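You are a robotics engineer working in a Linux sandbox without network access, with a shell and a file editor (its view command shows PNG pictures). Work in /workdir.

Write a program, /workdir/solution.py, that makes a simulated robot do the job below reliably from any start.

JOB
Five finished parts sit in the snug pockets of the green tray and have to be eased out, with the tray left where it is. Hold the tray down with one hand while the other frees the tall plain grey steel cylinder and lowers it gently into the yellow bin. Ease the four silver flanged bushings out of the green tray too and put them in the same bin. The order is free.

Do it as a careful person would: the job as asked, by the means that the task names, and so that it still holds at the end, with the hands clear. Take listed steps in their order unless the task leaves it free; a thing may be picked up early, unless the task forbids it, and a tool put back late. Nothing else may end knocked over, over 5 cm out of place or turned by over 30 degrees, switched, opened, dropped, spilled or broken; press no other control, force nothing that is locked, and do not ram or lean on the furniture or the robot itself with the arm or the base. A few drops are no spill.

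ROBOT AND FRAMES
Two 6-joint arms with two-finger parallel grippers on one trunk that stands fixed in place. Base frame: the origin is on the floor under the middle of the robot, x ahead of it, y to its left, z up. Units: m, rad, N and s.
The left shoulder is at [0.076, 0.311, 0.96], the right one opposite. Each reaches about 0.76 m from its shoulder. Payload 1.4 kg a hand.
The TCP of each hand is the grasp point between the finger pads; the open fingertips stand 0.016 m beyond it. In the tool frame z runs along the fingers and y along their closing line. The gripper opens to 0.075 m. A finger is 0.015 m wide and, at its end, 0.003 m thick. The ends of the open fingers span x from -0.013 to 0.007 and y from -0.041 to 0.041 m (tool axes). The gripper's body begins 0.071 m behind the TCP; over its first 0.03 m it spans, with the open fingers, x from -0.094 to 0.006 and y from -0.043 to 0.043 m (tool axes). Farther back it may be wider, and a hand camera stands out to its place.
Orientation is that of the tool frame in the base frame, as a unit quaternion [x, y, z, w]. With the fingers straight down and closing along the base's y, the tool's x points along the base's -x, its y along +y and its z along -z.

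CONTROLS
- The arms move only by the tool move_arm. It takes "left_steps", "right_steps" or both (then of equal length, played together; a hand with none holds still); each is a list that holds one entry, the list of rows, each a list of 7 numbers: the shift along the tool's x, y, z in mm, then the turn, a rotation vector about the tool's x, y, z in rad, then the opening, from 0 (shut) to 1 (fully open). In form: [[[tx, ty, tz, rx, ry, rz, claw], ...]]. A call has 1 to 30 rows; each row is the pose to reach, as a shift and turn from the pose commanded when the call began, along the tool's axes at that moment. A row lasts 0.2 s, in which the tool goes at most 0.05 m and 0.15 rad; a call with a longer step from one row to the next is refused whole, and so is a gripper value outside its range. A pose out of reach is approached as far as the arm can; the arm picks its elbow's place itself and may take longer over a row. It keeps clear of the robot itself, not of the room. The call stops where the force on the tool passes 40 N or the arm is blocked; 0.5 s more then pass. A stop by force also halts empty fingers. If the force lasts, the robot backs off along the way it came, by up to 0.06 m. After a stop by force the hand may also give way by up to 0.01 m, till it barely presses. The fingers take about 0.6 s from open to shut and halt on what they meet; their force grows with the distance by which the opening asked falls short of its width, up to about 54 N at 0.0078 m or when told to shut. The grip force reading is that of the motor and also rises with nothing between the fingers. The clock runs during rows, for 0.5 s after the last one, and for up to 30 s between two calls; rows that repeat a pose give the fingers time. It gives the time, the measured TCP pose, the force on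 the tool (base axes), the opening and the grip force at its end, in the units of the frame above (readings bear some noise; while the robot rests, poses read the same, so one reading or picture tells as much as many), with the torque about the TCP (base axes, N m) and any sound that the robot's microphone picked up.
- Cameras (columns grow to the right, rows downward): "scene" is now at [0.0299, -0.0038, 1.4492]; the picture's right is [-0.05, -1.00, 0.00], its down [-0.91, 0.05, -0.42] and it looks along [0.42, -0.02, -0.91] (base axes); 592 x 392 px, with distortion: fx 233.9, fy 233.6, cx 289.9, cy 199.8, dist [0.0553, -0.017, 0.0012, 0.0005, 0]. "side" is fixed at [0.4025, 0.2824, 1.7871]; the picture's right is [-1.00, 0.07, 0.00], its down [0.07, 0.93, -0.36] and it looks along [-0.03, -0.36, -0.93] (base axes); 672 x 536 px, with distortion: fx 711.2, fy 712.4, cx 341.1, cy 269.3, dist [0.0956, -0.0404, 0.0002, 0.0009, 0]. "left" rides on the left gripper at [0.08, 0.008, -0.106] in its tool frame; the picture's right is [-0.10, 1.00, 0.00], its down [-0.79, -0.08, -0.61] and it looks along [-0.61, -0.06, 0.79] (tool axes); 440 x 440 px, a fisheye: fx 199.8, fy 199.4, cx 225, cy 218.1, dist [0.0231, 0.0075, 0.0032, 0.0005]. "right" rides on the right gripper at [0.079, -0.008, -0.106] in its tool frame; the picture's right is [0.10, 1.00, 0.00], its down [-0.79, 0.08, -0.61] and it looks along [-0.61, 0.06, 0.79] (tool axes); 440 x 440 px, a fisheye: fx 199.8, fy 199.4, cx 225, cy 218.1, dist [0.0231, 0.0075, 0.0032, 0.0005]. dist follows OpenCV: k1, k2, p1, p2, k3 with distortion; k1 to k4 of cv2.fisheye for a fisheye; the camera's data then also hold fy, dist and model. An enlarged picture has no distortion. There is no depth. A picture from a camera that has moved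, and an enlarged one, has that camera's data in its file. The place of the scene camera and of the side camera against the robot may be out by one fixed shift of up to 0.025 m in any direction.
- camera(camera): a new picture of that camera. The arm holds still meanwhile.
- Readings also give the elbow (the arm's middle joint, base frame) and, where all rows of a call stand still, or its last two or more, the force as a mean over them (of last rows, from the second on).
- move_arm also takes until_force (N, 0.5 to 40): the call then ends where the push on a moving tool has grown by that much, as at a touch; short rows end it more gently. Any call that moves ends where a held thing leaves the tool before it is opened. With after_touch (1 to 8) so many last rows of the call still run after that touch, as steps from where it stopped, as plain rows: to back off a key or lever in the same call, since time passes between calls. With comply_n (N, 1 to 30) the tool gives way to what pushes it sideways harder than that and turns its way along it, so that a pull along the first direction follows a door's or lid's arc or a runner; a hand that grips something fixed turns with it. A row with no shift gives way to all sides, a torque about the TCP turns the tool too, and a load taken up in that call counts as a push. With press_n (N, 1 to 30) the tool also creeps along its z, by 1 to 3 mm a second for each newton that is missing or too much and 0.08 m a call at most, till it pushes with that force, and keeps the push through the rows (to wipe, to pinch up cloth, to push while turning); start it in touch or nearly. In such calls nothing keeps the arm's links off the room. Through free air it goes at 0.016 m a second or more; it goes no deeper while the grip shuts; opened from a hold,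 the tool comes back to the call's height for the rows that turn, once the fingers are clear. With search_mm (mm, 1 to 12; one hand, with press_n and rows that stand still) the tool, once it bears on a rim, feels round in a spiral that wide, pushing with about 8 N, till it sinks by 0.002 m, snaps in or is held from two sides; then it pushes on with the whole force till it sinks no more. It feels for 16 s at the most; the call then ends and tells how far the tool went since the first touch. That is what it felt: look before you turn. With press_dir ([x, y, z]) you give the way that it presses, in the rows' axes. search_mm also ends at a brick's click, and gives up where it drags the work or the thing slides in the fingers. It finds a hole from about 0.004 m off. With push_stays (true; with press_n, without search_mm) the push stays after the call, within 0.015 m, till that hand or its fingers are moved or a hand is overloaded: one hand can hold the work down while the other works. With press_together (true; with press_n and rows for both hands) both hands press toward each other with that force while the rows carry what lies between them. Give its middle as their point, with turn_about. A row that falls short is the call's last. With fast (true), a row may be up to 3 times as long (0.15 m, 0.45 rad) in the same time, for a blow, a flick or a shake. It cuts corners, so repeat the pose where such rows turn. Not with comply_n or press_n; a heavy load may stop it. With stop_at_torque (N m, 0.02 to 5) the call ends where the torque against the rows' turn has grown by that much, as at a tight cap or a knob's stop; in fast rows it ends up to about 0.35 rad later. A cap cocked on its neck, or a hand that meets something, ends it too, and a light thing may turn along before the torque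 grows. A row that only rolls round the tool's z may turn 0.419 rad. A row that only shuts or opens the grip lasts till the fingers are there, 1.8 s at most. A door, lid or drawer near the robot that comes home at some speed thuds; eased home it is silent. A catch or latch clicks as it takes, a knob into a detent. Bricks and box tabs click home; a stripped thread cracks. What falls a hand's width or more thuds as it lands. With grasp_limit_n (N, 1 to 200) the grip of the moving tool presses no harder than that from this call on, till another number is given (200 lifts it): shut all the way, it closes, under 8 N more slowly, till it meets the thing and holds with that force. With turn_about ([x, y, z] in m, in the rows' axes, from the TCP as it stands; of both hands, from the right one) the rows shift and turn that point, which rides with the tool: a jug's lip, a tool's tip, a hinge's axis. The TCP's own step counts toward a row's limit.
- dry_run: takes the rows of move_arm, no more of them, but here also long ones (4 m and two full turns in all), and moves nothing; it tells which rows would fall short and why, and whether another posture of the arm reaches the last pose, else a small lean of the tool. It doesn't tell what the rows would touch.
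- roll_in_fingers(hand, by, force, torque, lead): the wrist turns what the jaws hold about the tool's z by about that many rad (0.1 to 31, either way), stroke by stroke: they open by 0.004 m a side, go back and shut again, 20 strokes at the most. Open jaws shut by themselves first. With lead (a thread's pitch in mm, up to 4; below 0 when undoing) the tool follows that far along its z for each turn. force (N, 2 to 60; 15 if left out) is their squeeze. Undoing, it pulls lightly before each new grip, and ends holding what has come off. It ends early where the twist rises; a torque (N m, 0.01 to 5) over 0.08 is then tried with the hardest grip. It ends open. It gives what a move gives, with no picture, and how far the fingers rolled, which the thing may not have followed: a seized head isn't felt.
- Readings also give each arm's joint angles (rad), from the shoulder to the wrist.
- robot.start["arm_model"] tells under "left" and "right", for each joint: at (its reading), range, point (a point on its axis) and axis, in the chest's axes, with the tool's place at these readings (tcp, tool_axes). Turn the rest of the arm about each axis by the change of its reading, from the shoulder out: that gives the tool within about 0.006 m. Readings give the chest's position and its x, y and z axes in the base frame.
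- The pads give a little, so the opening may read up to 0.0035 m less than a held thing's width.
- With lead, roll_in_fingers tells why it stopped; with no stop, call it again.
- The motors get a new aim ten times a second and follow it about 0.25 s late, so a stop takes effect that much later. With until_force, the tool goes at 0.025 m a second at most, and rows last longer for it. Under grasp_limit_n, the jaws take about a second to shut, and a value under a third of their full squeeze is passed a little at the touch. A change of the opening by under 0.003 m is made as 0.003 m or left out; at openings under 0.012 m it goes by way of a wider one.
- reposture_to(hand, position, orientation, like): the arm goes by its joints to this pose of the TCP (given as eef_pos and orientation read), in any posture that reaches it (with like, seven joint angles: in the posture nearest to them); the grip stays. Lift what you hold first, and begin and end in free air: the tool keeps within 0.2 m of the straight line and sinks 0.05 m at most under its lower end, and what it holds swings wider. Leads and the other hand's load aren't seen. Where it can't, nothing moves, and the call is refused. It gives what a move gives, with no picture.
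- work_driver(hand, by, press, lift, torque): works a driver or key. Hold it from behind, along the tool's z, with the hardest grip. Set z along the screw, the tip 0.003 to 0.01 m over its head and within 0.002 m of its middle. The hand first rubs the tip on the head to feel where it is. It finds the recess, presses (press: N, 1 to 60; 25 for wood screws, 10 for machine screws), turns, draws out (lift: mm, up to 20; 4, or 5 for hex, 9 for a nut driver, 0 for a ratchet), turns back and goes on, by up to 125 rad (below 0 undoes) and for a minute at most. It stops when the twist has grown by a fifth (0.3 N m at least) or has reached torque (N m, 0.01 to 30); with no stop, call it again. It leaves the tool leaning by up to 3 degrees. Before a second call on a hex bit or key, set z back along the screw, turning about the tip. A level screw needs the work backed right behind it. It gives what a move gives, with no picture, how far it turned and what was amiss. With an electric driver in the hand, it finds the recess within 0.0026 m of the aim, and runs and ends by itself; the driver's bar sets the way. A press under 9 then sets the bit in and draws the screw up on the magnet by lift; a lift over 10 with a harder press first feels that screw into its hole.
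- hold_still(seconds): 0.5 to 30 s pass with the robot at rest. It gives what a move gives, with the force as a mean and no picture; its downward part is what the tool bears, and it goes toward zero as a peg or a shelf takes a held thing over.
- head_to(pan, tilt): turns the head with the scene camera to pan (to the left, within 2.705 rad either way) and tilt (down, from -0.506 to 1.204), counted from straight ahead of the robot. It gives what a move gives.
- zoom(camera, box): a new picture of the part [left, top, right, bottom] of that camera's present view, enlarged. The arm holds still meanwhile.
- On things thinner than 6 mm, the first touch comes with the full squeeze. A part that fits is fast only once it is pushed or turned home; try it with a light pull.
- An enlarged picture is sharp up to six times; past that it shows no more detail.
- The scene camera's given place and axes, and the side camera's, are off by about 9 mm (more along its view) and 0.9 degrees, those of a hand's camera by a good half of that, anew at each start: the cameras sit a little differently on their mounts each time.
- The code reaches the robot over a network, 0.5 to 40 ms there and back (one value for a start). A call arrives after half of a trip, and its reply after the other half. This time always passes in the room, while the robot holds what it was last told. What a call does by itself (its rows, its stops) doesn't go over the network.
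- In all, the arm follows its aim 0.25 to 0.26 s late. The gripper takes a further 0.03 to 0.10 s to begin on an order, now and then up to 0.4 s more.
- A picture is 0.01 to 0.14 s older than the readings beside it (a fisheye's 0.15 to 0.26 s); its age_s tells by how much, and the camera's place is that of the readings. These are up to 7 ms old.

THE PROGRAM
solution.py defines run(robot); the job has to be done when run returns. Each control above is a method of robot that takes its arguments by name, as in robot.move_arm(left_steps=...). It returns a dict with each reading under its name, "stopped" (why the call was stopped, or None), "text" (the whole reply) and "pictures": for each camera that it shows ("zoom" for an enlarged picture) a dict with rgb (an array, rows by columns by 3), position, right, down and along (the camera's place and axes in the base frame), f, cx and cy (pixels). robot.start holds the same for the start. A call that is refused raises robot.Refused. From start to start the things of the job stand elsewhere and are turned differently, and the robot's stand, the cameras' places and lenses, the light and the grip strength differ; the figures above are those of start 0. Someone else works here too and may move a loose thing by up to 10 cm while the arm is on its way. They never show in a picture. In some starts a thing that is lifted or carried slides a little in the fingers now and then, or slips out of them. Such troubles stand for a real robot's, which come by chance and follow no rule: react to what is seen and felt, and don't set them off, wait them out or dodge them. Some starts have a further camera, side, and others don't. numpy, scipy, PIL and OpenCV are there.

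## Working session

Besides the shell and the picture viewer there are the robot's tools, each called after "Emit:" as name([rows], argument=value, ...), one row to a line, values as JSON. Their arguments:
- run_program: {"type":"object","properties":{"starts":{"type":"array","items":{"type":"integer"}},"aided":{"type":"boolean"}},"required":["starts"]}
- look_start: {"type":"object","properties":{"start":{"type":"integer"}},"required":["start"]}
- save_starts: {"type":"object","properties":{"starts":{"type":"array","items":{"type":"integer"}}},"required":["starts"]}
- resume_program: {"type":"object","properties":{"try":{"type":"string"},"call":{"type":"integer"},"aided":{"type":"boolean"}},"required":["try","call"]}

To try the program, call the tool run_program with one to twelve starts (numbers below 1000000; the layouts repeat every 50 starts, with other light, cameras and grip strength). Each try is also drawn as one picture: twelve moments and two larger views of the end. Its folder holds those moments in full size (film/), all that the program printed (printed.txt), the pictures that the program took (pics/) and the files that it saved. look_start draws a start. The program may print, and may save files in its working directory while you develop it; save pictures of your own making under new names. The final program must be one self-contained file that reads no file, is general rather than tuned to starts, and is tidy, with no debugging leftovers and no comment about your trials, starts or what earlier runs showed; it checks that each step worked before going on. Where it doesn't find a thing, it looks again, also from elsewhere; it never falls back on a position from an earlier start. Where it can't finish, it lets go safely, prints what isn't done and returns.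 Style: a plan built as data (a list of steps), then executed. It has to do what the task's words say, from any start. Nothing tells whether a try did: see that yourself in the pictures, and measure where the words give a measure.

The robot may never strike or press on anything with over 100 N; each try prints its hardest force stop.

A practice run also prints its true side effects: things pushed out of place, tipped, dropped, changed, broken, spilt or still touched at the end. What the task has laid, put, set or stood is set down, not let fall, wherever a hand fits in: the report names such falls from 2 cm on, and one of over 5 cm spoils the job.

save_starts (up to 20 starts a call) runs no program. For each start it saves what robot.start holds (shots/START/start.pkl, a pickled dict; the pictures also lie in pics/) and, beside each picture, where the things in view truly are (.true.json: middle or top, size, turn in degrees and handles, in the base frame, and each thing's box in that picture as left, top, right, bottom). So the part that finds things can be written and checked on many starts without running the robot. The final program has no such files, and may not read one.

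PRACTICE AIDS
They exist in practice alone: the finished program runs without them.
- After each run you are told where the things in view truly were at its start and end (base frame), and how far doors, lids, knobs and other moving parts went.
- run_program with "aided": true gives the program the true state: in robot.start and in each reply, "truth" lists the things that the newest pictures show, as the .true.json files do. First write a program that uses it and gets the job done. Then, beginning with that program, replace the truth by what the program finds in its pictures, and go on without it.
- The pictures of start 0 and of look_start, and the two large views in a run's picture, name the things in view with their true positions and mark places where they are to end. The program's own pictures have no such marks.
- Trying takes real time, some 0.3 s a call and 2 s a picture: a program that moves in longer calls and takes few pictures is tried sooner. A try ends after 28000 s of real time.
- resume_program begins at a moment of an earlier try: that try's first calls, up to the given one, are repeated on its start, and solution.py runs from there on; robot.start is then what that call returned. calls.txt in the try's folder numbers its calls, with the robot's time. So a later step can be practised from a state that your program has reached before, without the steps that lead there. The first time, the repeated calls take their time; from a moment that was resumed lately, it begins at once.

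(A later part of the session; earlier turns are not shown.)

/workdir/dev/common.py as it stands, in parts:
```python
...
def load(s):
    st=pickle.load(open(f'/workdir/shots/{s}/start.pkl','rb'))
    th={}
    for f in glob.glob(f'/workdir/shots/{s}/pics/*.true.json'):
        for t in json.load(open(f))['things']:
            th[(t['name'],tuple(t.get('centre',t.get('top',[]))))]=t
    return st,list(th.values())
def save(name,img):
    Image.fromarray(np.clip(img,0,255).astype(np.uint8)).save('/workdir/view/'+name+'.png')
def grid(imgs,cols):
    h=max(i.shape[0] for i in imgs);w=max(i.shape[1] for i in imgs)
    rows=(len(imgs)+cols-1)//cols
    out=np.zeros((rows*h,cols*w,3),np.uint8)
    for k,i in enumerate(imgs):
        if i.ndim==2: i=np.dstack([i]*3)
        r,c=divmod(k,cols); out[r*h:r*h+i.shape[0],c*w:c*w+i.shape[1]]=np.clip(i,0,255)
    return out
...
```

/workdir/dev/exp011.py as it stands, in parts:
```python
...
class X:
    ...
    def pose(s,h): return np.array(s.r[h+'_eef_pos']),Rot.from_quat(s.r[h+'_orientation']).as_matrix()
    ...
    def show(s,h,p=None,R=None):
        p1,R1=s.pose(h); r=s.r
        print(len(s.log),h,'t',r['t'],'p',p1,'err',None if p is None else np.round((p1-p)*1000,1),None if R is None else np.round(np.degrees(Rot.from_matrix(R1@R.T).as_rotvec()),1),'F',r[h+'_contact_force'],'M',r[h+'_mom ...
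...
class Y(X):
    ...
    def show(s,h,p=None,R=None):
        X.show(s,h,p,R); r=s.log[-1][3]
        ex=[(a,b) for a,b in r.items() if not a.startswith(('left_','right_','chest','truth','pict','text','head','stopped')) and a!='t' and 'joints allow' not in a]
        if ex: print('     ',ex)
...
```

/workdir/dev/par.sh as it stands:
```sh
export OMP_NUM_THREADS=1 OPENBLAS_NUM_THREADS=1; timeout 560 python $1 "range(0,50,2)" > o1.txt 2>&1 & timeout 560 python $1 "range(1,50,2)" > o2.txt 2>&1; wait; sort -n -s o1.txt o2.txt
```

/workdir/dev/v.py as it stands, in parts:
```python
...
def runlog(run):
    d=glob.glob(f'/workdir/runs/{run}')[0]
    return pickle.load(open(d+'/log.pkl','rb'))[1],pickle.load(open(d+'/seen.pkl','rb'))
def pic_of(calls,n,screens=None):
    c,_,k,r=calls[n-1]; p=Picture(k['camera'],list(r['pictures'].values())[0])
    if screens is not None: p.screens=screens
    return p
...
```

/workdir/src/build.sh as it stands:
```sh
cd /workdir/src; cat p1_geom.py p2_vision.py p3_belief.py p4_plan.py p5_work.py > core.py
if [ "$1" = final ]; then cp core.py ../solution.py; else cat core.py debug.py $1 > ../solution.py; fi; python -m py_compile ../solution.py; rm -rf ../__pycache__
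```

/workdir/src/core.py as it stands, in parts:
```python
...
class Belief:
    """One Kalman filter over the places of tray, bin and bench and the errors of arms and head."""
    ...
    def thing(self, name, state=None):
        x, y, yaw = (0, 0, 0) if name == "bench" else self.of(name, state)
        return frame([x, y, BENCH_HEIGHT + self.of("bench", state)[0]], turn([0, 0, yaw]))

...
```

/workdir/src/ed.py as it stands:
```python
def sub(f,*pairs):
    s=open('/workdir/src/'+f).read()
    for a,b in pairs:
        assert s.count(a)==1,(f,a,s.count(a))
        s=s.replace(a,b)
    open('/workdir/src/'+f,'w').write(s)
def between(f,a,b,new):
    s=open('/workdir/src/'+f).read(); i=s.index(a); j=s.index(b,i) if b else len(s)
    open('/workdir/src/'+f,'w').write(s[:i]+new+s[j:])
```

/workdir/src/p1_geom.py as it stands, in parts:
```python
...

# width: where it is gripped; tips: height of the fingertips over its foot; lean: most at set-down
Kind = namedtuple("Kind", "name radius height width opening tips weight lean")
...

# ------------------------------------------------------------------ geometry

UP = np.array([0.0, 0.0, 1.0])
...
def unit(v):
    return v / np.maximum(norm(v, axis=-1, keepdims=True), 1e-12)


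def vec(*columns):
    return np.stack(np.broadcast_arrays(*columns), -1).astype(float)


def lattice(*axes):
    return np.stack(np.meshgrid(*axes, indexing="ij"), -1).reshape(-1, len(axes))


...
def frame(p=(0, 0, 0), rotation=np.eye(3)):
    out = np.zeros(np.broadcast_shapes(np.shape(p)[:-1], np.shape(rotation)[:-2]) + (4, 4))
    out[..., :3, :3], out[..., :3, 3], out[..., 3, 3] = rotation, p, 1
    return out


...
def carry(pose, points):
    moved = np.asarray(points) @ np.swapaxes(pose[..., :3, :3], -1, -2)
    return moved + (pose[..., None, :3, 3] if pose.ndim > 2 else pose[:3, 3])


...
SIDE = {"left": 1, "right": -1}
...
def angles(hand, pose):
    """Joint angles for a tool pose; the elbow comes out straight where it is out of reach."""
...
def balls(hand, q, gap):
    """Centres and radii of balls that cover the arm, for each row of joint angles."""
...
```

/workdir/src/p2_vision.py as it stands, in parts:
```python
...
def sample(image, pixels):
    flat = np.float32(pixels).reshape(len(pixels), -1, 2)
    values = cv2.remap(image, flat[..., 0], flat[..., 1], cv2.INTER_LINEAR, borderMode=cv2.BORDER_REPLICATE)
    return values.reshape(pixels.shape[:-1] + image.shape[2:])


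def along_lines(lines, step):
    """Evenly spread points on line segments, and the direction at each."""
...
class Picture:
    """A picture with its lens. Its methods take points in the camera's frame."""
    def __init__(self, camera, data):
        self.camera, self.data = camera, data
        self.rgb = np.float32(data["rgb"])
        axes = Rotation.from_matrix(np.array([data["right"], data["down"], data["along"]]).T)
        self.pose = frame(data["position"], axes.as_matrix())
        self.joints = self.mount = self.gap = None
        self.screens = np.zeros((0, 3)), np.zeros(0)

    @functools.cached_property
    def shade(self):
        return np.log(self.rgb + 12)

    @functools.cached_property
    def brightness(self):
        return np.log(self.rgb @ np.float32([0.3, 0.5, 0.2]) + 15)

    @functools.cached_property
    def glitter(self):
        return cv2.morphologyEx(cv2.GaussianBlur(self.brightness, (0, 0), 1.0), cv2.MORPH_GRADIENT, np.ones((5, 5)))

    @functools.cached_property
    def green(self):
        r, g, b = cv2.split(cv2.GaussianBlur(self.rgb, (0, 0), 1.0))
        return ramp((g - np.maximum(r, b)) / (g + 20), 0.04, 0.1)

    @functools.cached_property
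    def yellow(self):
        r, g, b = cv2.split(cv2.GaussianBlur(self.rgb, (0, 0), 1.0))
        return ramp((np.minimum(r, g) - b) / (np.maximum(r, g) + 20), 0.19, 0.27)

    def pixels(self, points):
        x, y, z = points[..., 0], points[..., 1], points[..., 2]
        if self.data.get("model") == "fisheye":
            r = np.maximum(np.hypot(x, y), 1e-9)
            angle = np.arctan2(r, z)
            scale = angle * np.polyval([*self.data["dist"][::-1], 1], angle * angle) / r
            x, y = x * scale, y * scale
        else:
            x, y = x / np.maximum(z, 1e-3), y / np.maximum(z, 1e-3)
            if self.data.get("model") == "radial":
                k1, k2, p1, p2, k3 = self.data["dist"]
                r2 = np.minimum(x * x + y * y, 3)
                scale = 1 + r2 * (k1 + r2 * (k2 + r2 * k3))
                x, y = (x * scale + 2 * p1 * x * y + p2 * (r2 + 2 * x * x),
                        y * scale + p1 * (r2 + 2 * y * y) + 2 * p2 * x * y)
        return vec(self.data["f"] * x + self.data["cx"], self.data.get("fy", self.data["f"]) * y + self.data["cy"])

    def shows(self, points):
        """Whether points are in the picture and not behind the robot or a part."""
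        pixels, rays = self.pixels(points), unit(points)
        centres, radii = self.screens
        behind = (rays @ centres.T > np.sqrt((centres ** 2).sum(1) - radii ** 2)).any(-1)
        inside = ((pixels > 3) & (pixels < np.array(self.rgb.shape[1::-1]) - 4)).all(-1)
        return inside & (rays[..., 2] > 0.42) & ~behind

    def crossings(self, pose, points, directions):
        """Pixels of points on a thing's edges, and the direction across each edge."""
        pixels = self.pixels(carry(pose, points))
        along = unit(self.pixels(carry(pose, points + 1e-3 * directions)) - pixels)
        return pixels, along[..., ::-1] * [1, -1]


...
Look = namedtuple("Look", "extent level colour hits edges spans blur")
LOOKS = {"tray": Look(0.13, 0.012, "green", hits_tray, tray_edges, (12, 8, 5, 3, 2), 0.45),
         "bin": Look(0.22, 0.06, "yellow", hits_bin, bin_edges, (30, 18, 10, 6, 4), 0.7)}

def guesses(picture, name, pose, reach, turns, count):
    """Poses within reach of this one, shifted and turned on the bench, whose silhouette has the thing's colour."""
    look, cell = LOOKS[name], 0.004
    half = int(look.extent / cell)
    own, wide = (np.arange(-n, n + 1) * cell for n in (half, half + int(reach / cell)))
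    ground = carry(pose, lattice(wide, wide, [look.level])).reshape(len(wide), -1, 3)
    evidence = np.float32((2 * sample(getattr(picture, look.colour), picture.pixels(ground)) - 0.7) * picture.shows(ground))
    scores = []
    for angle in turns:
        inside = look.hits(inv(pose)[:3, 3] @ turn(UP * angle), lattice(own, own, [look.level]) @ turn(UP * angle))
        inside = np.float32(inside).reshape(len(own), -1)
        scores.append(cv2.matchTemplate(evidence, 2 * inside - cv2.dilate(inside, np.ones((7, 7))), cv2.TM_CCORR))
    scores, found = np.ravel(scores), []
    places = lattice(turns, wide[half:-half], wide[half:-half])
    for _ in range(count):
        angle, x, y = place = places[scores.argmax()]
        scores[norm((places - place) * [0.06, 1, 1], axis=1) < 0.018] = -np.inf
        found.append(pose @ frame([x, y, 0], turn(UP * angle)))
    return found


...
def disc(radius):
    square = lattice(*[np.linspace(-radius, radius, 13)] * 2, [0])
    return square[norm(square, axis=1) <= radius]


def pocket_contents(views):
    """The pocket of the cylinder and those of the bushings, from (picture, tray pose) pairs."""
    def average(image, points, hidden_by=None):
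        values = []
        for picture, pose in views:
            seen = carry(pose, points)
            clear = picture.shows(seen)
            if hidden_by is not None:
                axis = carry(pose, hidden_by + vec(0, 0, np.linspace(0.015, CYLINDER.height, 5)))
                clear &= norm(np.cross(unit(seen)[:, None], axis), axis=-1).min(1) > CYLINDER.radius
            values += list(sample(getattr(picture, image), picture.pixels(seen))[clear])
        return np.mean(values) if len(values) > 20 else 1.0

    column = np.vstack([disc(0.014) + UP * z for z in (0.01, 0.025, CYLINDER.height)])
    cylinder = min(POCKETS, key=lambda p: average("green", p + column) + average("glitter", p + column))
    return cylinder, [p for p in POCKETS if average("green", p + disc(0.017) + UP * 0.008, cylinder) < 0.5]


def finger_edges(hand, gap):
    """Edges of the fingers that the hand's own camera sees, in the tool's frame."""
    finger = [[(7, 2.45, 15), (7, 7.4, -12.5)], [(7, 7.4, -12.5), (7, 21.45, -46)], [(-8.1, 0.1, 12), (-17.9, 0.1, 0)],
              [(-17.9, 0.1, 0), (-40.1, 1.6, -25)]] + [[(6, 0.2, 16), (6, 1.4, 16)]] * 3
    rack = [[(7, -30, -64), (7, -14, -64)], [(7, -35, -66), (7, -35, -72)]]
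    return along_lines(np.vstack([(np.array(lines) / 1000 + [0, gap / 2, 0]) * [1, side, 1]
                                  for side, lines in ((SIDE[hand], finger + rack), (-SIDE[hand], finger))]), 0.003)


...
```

View /workdir/view/a.png

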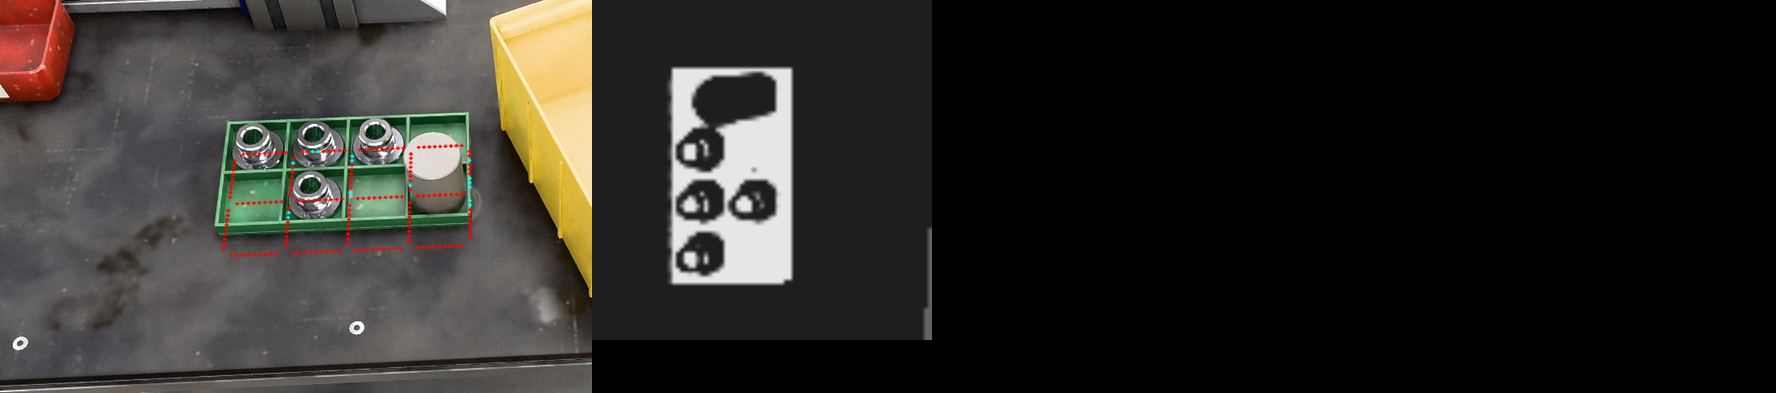

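```bash
cd /workdir/src; python - <<'E'
from ed import *
sub('p2_vision.py',('''        inside = np.float32(inside).reshape(len(own), -1)
        scores.append(cv2.matchTemplate(evidence, 2 * inside - cv2.dilate(inside, np.ones((7, 7))), cv2.TM_CCORR))
''','''        outside = cell * cv2.distanceTransform(np.uint8(~inside).reshape(len(own), -1), cv2.DIST_L2, 5)
        template = np.interp(outside, [0, 0.014, 0.025, 0.035], [1, -1, -1, 0])
        scores.append(cv2.matchTemplate(evidence, np.float32(template), cv2.TM_CCORR))
'''),('Look(0.13,','Look(0.15,'),('Look(0.22,','Look(0.23,'))
E
bash build.sh; cd ../dev; cat > t6.py <<'E'
from v import *
for s in eval(sys.argv[1]):
    st,th=load(s); pic=Picture('scene',st['pictures']['scene']); b=Belief(); txt=''
    cs=[balls(h,angles(h,frame(*pose(st,h)))[None],.075) for h in SIDE]; pic.screens=carry(inv(pic.pose),np.vstack([c[0] for c,_ in cs])),np.concatenate([r for _,r in cs])
    for name,tn in (('tray','pocket tray'),('bin','parts bin')):
        try: t=thing(th,tn)
        except IndexError: continue
        g=inv(pic.pose)@b.thing('bench')@frame([.4,0,0])
        g=guesses(pic,name,g,.55,np.radians(range(0,180,10)),1)[0]
        gs=guesses(pic,name,g,.06,np.radians(range(0,180,4)),3)
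        e=[]
        for g in gs:
            w=pic.pose@g; e.append((round(norm(w[:2,3]-t['centre'][:2])*1000),round((np.degrees(np.arctan2(w[1,0],w[0,0]))-t['yaw']+90)%180-90)))
        vis=pic.shows(carry(inv(pic.pose),t['centre']+disc(.08))).mean()
        if e[0][0]>40 or abs(e[0][1])>6: txt+=f' {name} {e} vis {vis:.2f}'
    if txt: print(s,txt)
E
bash par.sh t6.py
```

```text
4  tray [(41, 0), (41, -4), (86, 0)] vis 1.00
6  tray [(55, -90), (55, -90), (62, -90)] vis 0.85 bin [(535, -44), (526, 52), (515, -64)] vis 0.09
7  bin [(33, 26), (26, 14), (20, -2)] vis 0.67
9  bin [(91, 30), (56, -22), (83, 14)] vis 0.30
15  bin [(54, -19), (48, -35), (12, 1)] vis 0.40
19  tray [(45, 0), (45, -4), (40, 16)] vis 1.00 bin [(50, 12), (27, -44), (33, 0)] vis 0.01
23  bin [(21, -7), (18, -7), (34, -15)] vis 1.00
31  bin [(9, 7), (5, 11), (18, -5)] vis 0.39
38  tray [(46, 0), (46, -4), (50, 0)] vis 1.00
42  bin [(129, -27), (99, 89), (117, 61)] vis 0.49
46  bin [(140, 68), (138, 64), (154, 72)] vis 0.54
49  bin [(42, -89), (18, 3), (31, 11)] vis 0.12
```

```bash
cd /workdir/src; python - <<'E'
from ed import *
between('p1_geom.py','# width: where','# ------------------------------------------------------------------ geometry','''# A part as drums (radius, foot, top) about its axis, counted from its middle.
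Kind = namedtuple("Kind", "name drums bore weight")
CYLINDER = Kind("steel cylinder", ((0.0225, -0.03, 0.03),), 0.0, 7.3)
BUSHING = Kind("flanged bushing", ((0.022, -0.013, -0.008), (0.01375, -0.008, 0.013)), 0.0085, 1.0)

# How a part is handled as it stands or lies. radius, height: of the room it takes; width: where
# it is gripped; tips: height of the fingertips over its foot; lean: the most at set-down.
Form = namedtuple("Form", "radius height width opening tips lean lying")
UPRIGHT = {CYLINDER: Form(0.0225, 0.060, 0.045, 0.060, 0.030, 0.2, False),
           BUSHING: Form(0.022, 0.026, 0.0275, 0.037, 0.011, 0.72, False)}
LYING = {CYLINDER: Form(0.035, 0.045, 0.045, 0.060, 0.013, 0.2, True),
         BUSHING: Form(0.026, 0.042, 0.044, 0.060, 0.011, 0.72, True)}
FLANGE_UP = Form(0.022, 0.026, 0.044, 0.056, 0.013, 0.4, False)

''')
sub('p2_vision.py',('''    def pixels(self, points):''','''    @functools.cached_property
    def features(self):
        """The direction of edges, as a vector of twice their angle, and where tray or bin show."""
        dx, dy = (cv2.Sobel(cv2.GaussianBlur(self.shade, (0, 0), 0.7), -1, *order) / 8 for order in ((1, 0), (0, 1)))
        edges = vec((dx * dx - dy * dy).sum(2), 2 * (dx * dy).sum(2)) / ((dx * dx + dy * dy).sum(2, keepdims=True) + 0.004)
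        return np.float32(np.dstack([cv2.GaussianBlur(edges, (0, 0), 0.7), np.maximum(self.green, self.yellow)]))

    def pixels(self, points):'''),
('CYLINDER.height, 5)','tall.height, 5)'),('> CYLINDER.radius','> tall.radius'),
('    column = np.vstack([disc(0.014) + UP * z for z in (0.01, 0.025, CYLINDER.height)])','    tall = UPRIGHT[CYLINDER]\n    column = np.vstack([disc(0.014) + UP * z for z in (0.01, 0.025, tall.height)])'),
('''def finger_edges(''','''@functools.cache
def part_edges(kind):
    """Points and directions of a part's edges, then of its skin, and their weights as seen from each elevation over x."""
    def ring(radius, z):
        around = np.linspace(0, 2 * np.pi, int(8 + radius / 0.001))
        return [*itertools.pairwise(vec(radius * np.cos(around), radius * np.sin(around), z))] if radius else []

    (widest, foot, _), top = kind.drums[0], kind.drums[-1][2]
    lines, skin = ring(widest, foot) + ring(kind.bore, foot) + ring(kind.bore, top), ring(widest - 0.004, foot)[::3]
    for radius, low, high in kind.drums:
        lines += ring(radius, high) + [[(0, y, low), (0, y, high)] for y in (-radius, radius)]
        skin += ring(radius - 0.003, high)[::3] + [[(radius, 0, low), (radius, 0, high)]]
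    points, directions = along_lines(lines + skin, 0.004)
    on_edge = np.arange(len(points)) < len(along_lines(lines, 0.004)[0])
    elevation = np.radians(np.arange(-90, 91, 5))[:, None, None]
    rays = points + vec(np.cos(elevation), 0, np.sin(elevation)) * np.arange(0.001, 0.04, 0.001)[:, None, None]
    seen = ~np.any([(norm(rays[..., :2], axis=-1) < radius - 2e-4) & (np.abs(rays[..., 2] - (low + high) / 2) < (high - low) / 2 - 1e-5)
                    for radius, low, high in kind.drums], axis=(0, 2))
    weights = vec(seen & on_edge, seen & on_edge, seen & ~on_edge)
    return points, directions, weights / weights.sum(1, keepdims=True)


def part_template(picture, kind, middles, axes):
    """Pixels of a part at each of these poses, and the features that speak for it there."""
    points, directions, weights = part_edges(kind)
    toward_eye = unit(-middles)
    aside = unit(np.cross(axes, toward_eye))
    pixels, normals = picture.crossings(frame(middles, np.stack([np.cross(aside, axes), aside, axes], -1)), points, directions)
    elevation = np.degrees(np.arcsin((axes * toward_eye).sum(1).clip(-1, 1)))
    x, y = normals[..., 0], normals[..., 1]
    return pixels, vec(x * x - y * y, 2 * x * y, -0.4) * weights[np.round(elevation / 5 + 18).astype(int)]


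def likeness(views, kind, middles, axes):
    """How well a part at each of these poses fits the (picture, camera pose) pairs."""
    total = 0
    for picture, camera in views:
        pixels, wanted = part_template(picture, kind, carry(inv(camera), middles), axes @ camera[:3, :3])
        total = total + (sample(picture.features, pixels) * wanted).sum((1, 2))
    return total / len(views)


def part_guesses(view, kind, middles, count):
    """The likeliest of these middles in a view from afar, each with the likeliest axis."""
    picture, camera = view
    z, around = np.linspace(1, -1, 160), 2.39996 * np.arange(160)
    axes = vec(np.sqrt(1 - z * z) * np.cos(around), np.sqrt(1 - z * z) * np.sin(around), z)[:80 * len(kind.drums)]
    centre = carry(inv(camera), middles.mean(0))
    pixels, wanted = part_template(picture, kind, centre, axes @ camera[:3, :3])
    steps = np.round(pixels - picture.pixels(centre)).astype(int)
    reach, places, scores = np.abs(steps).max(), picture.pixels(carry(inv(camera), middles)), []
    features = np.pad(picture.features, [(reach, reach), (reach, reach), (0, 0)])
    for (columns, rows), values in zip(np.swapaxes(steps, 1, 2) + reach, wanted):
        template = np.zeros((2 * reach + 1, 2 * reach + 1, 3), np.float32)
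        np.add.at(template, (rows, columns), values)
        scores.append(sample(cv2.dilate(cv2.matchTemplate(features, template, cv2.TM_CCORR), np.ones((3, 3))), places))
    best, scores, found = np.argmax(scores, 0), np.max(scores, 0), []
    for _ in range(count):
        found.append((middles[scores.argmax()], axes[best[scores.argmax()]]))
        scores[norm(middles - found[-1][0], axis=1) < 0.012] = -np.inf
    return found


def refine_part(views, kind, middle, axis, shift, sway):
    """The best fit near a pose, as (likeness, middle, axis); the rows of shift and sway set the first steps."""
    dice = np.random.default_rng(0)
    middles, axes = np.array([middle]), np.array([axis])
    for scale in np.geomspace(1, 0.04, 12):
        parents = dice.integers(len(middles), size=400)
        middles = np.vstack([middles, middles[parents] + scale * dice.normal(size=(400, len(shift))) @ shift])
        axes = np.vstack([axes, unit(axes[parents] + scale * sway * dice.normal(size=(400, 3)))])
        scores = likeness(views, kind, middles, axes)
        keep = np.argsort(-scores)[:20]
        middles, axes = middles[keep], axes[keep]
    return scores.max(), middles[0], axes[0]


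def finger_edges('''))
E
cat p1_geom.py p2_vision.py p3_belief.py > core.py; cd ../dev; cat >> v.py <<'E'
def draw_part(pic,cam,kind,m,a,im=None,col=(255,0,255)):
    im=pic.data['rgb'].copy() if im is None else im
    px,w=part_template(pic,kind,carry(inv(cam),np.array([m])),np.array([a])@cam[:3,:3])
    for u,ww in zip(px[0].clip(-999,9999),w[0]):
        if abs(ww[:2]).sum()>0: cv2.circle(im,tuple(int(x) for x in u*16),10,col,-1,cv2.LINE_AA,4)
    return im
E
cat > q.py <<'E'
from v import *
ims=[]
for run in ('019_start12','019_start26','019_start19','018_start6','019_start4','018_start9'):
    calls,seen=runlog(run)
    hv=[e for e in seen if e['name']=='tray' and e['ok']]
    h=hv[0]; sc=[e for e in hv if calls[e['call']-1][2]['camera']=='scene'][0]
    V=[(pic_of(calls,e['call']),e['world']) for e in (sc,h)]
    tray=sc['world']@sc['after']; V[1]=(V[1][0],tray@inv(h['after'])); im=V[0][0].data['rgb'].copy()
    for kind in (BUSHING,CYLINDER):
        t0=time.time(); g=np.arange(-.16,.16,.003)
        gs=part_guesses(V[0],kind,carry(tray,lattice(g,g,[.025])),7 if kind is BUSHING else 4); t1=time.time(); txt=''
        for m,a in gs:
            ray=unit(m-V[0][1][:3,3])
            s,m,a=refine_part(V,kind,m,a,np.vstack([np.eye(3)*.002,ray*.012]),.2)
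            true=[p+UP*UPRIGHT[kind].height/2 for n,on,p in sc['parts'] if n==kind.name]
            d=min(norm(m-p) for p in true)*1000
            txt+=' %.2f(%.0fmm %.0fdeg)'%(s,d,np.degrees(np.arccos(a[2]))); draw_part(*V[0],kind,m,a,im,(255,0,255) if d<5 else (255,0,0))
        print(run,kind.name[:5],txt,'%.1f %.1fs'%(t1-t0,time.time()-t1))
    ims.append(im)
save('a',grid(ims,3))
E
python q.py
```

```text
019_start12 flang  0.63(1mm 1deg) 0.64(80mm 171deg) 0.59(80mm 158deg) 0.62(3mm 4deg) 0.66(1mm 4deg) 0.60(4mm 2deg) 0.42(131mm 128deg) 3.2 0.7s
019_start12 steel  0.48(94mm 61deg) 0.40(68mm 39deg) 0.58(4mm 8deg) 0.55(90mm 34deg) 2.0 0.4s
019_start26 flang  0.54(79mm 177deg) 0.62(1mm 7deg) 0.50(2mm 7deg) 0.46(167mm 139deg) 0.50(2mm 0deg) 0.59(2mm 4deg) 0.45(184mm 141deg) 3.4 0.8s
019_start26 steel  0.64(1mm 1deg) 0.63(4mm 5deg) 0.34(116mm 16deg) 0.47(95mm 56deg) 1.8 0.4s
019_start19 flang  0.58(2mm 1deg) 0.47(1mm 3deg) 0.54(1mm 1deg) 0.52(80mm 178deg) 0.60(1mm 3deg) 0.36(81mm 111deg) 0.43(75mm 124deg) 3.4 0.8s
019_start19 steel  0.68(4mm 6deg) 0.68(4mm 6deg) 0.50(106mm 78deg) 0.24(71mm 23deg) 1.9 0.4s
018_start6 flang  0.47(153mm 136deg) 0.52(79mm 179deg) 0.47(2mm 3deg) 0.59(4mm 3deg) 0.48(171mm 136deg) 0.43(74mm 114deg) 0.50(2mm 5deg) 3.4 0.8s
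018_start6 steel  0.41(27mm 44deg) 0.67(4mm 7deg) 0.67(4mm 7deg) 0.41(99mm 38deg) 1.9 0.4s
019_start4 flang  0.62(1mm 5deg) 0.56(80mm 178deg) 0.53(5mm 5deg) 0.51(147mm 137deg) 0.50(141mm 137deg) 0.54(211mm 138deg) 0.44(79mm 157deg) 3.5 0.8s
019_start4 steel  0.66(1mm 1deg) 0.41(138mm 42deg) 0.43(82mm 40deg) 0.49(90mm 32deg) 2.3 0.4s
018_start9 flang  0.56(1mm 1deg) 0.50(80mm 179deg) 0.52(2mm 4deg) 0.48(2mm 4deg) 0.53(1mm 2deg) 0.43(84mm 147deg) 0.27(70mm 125deg) 3.4 0.8s
018_start9 steel  0.56(3mm 7deg) 0.44(106mm 80deg) 0.56(3mm 7deg) 0.51(95mm 38deg) 2.2 0.4s
```

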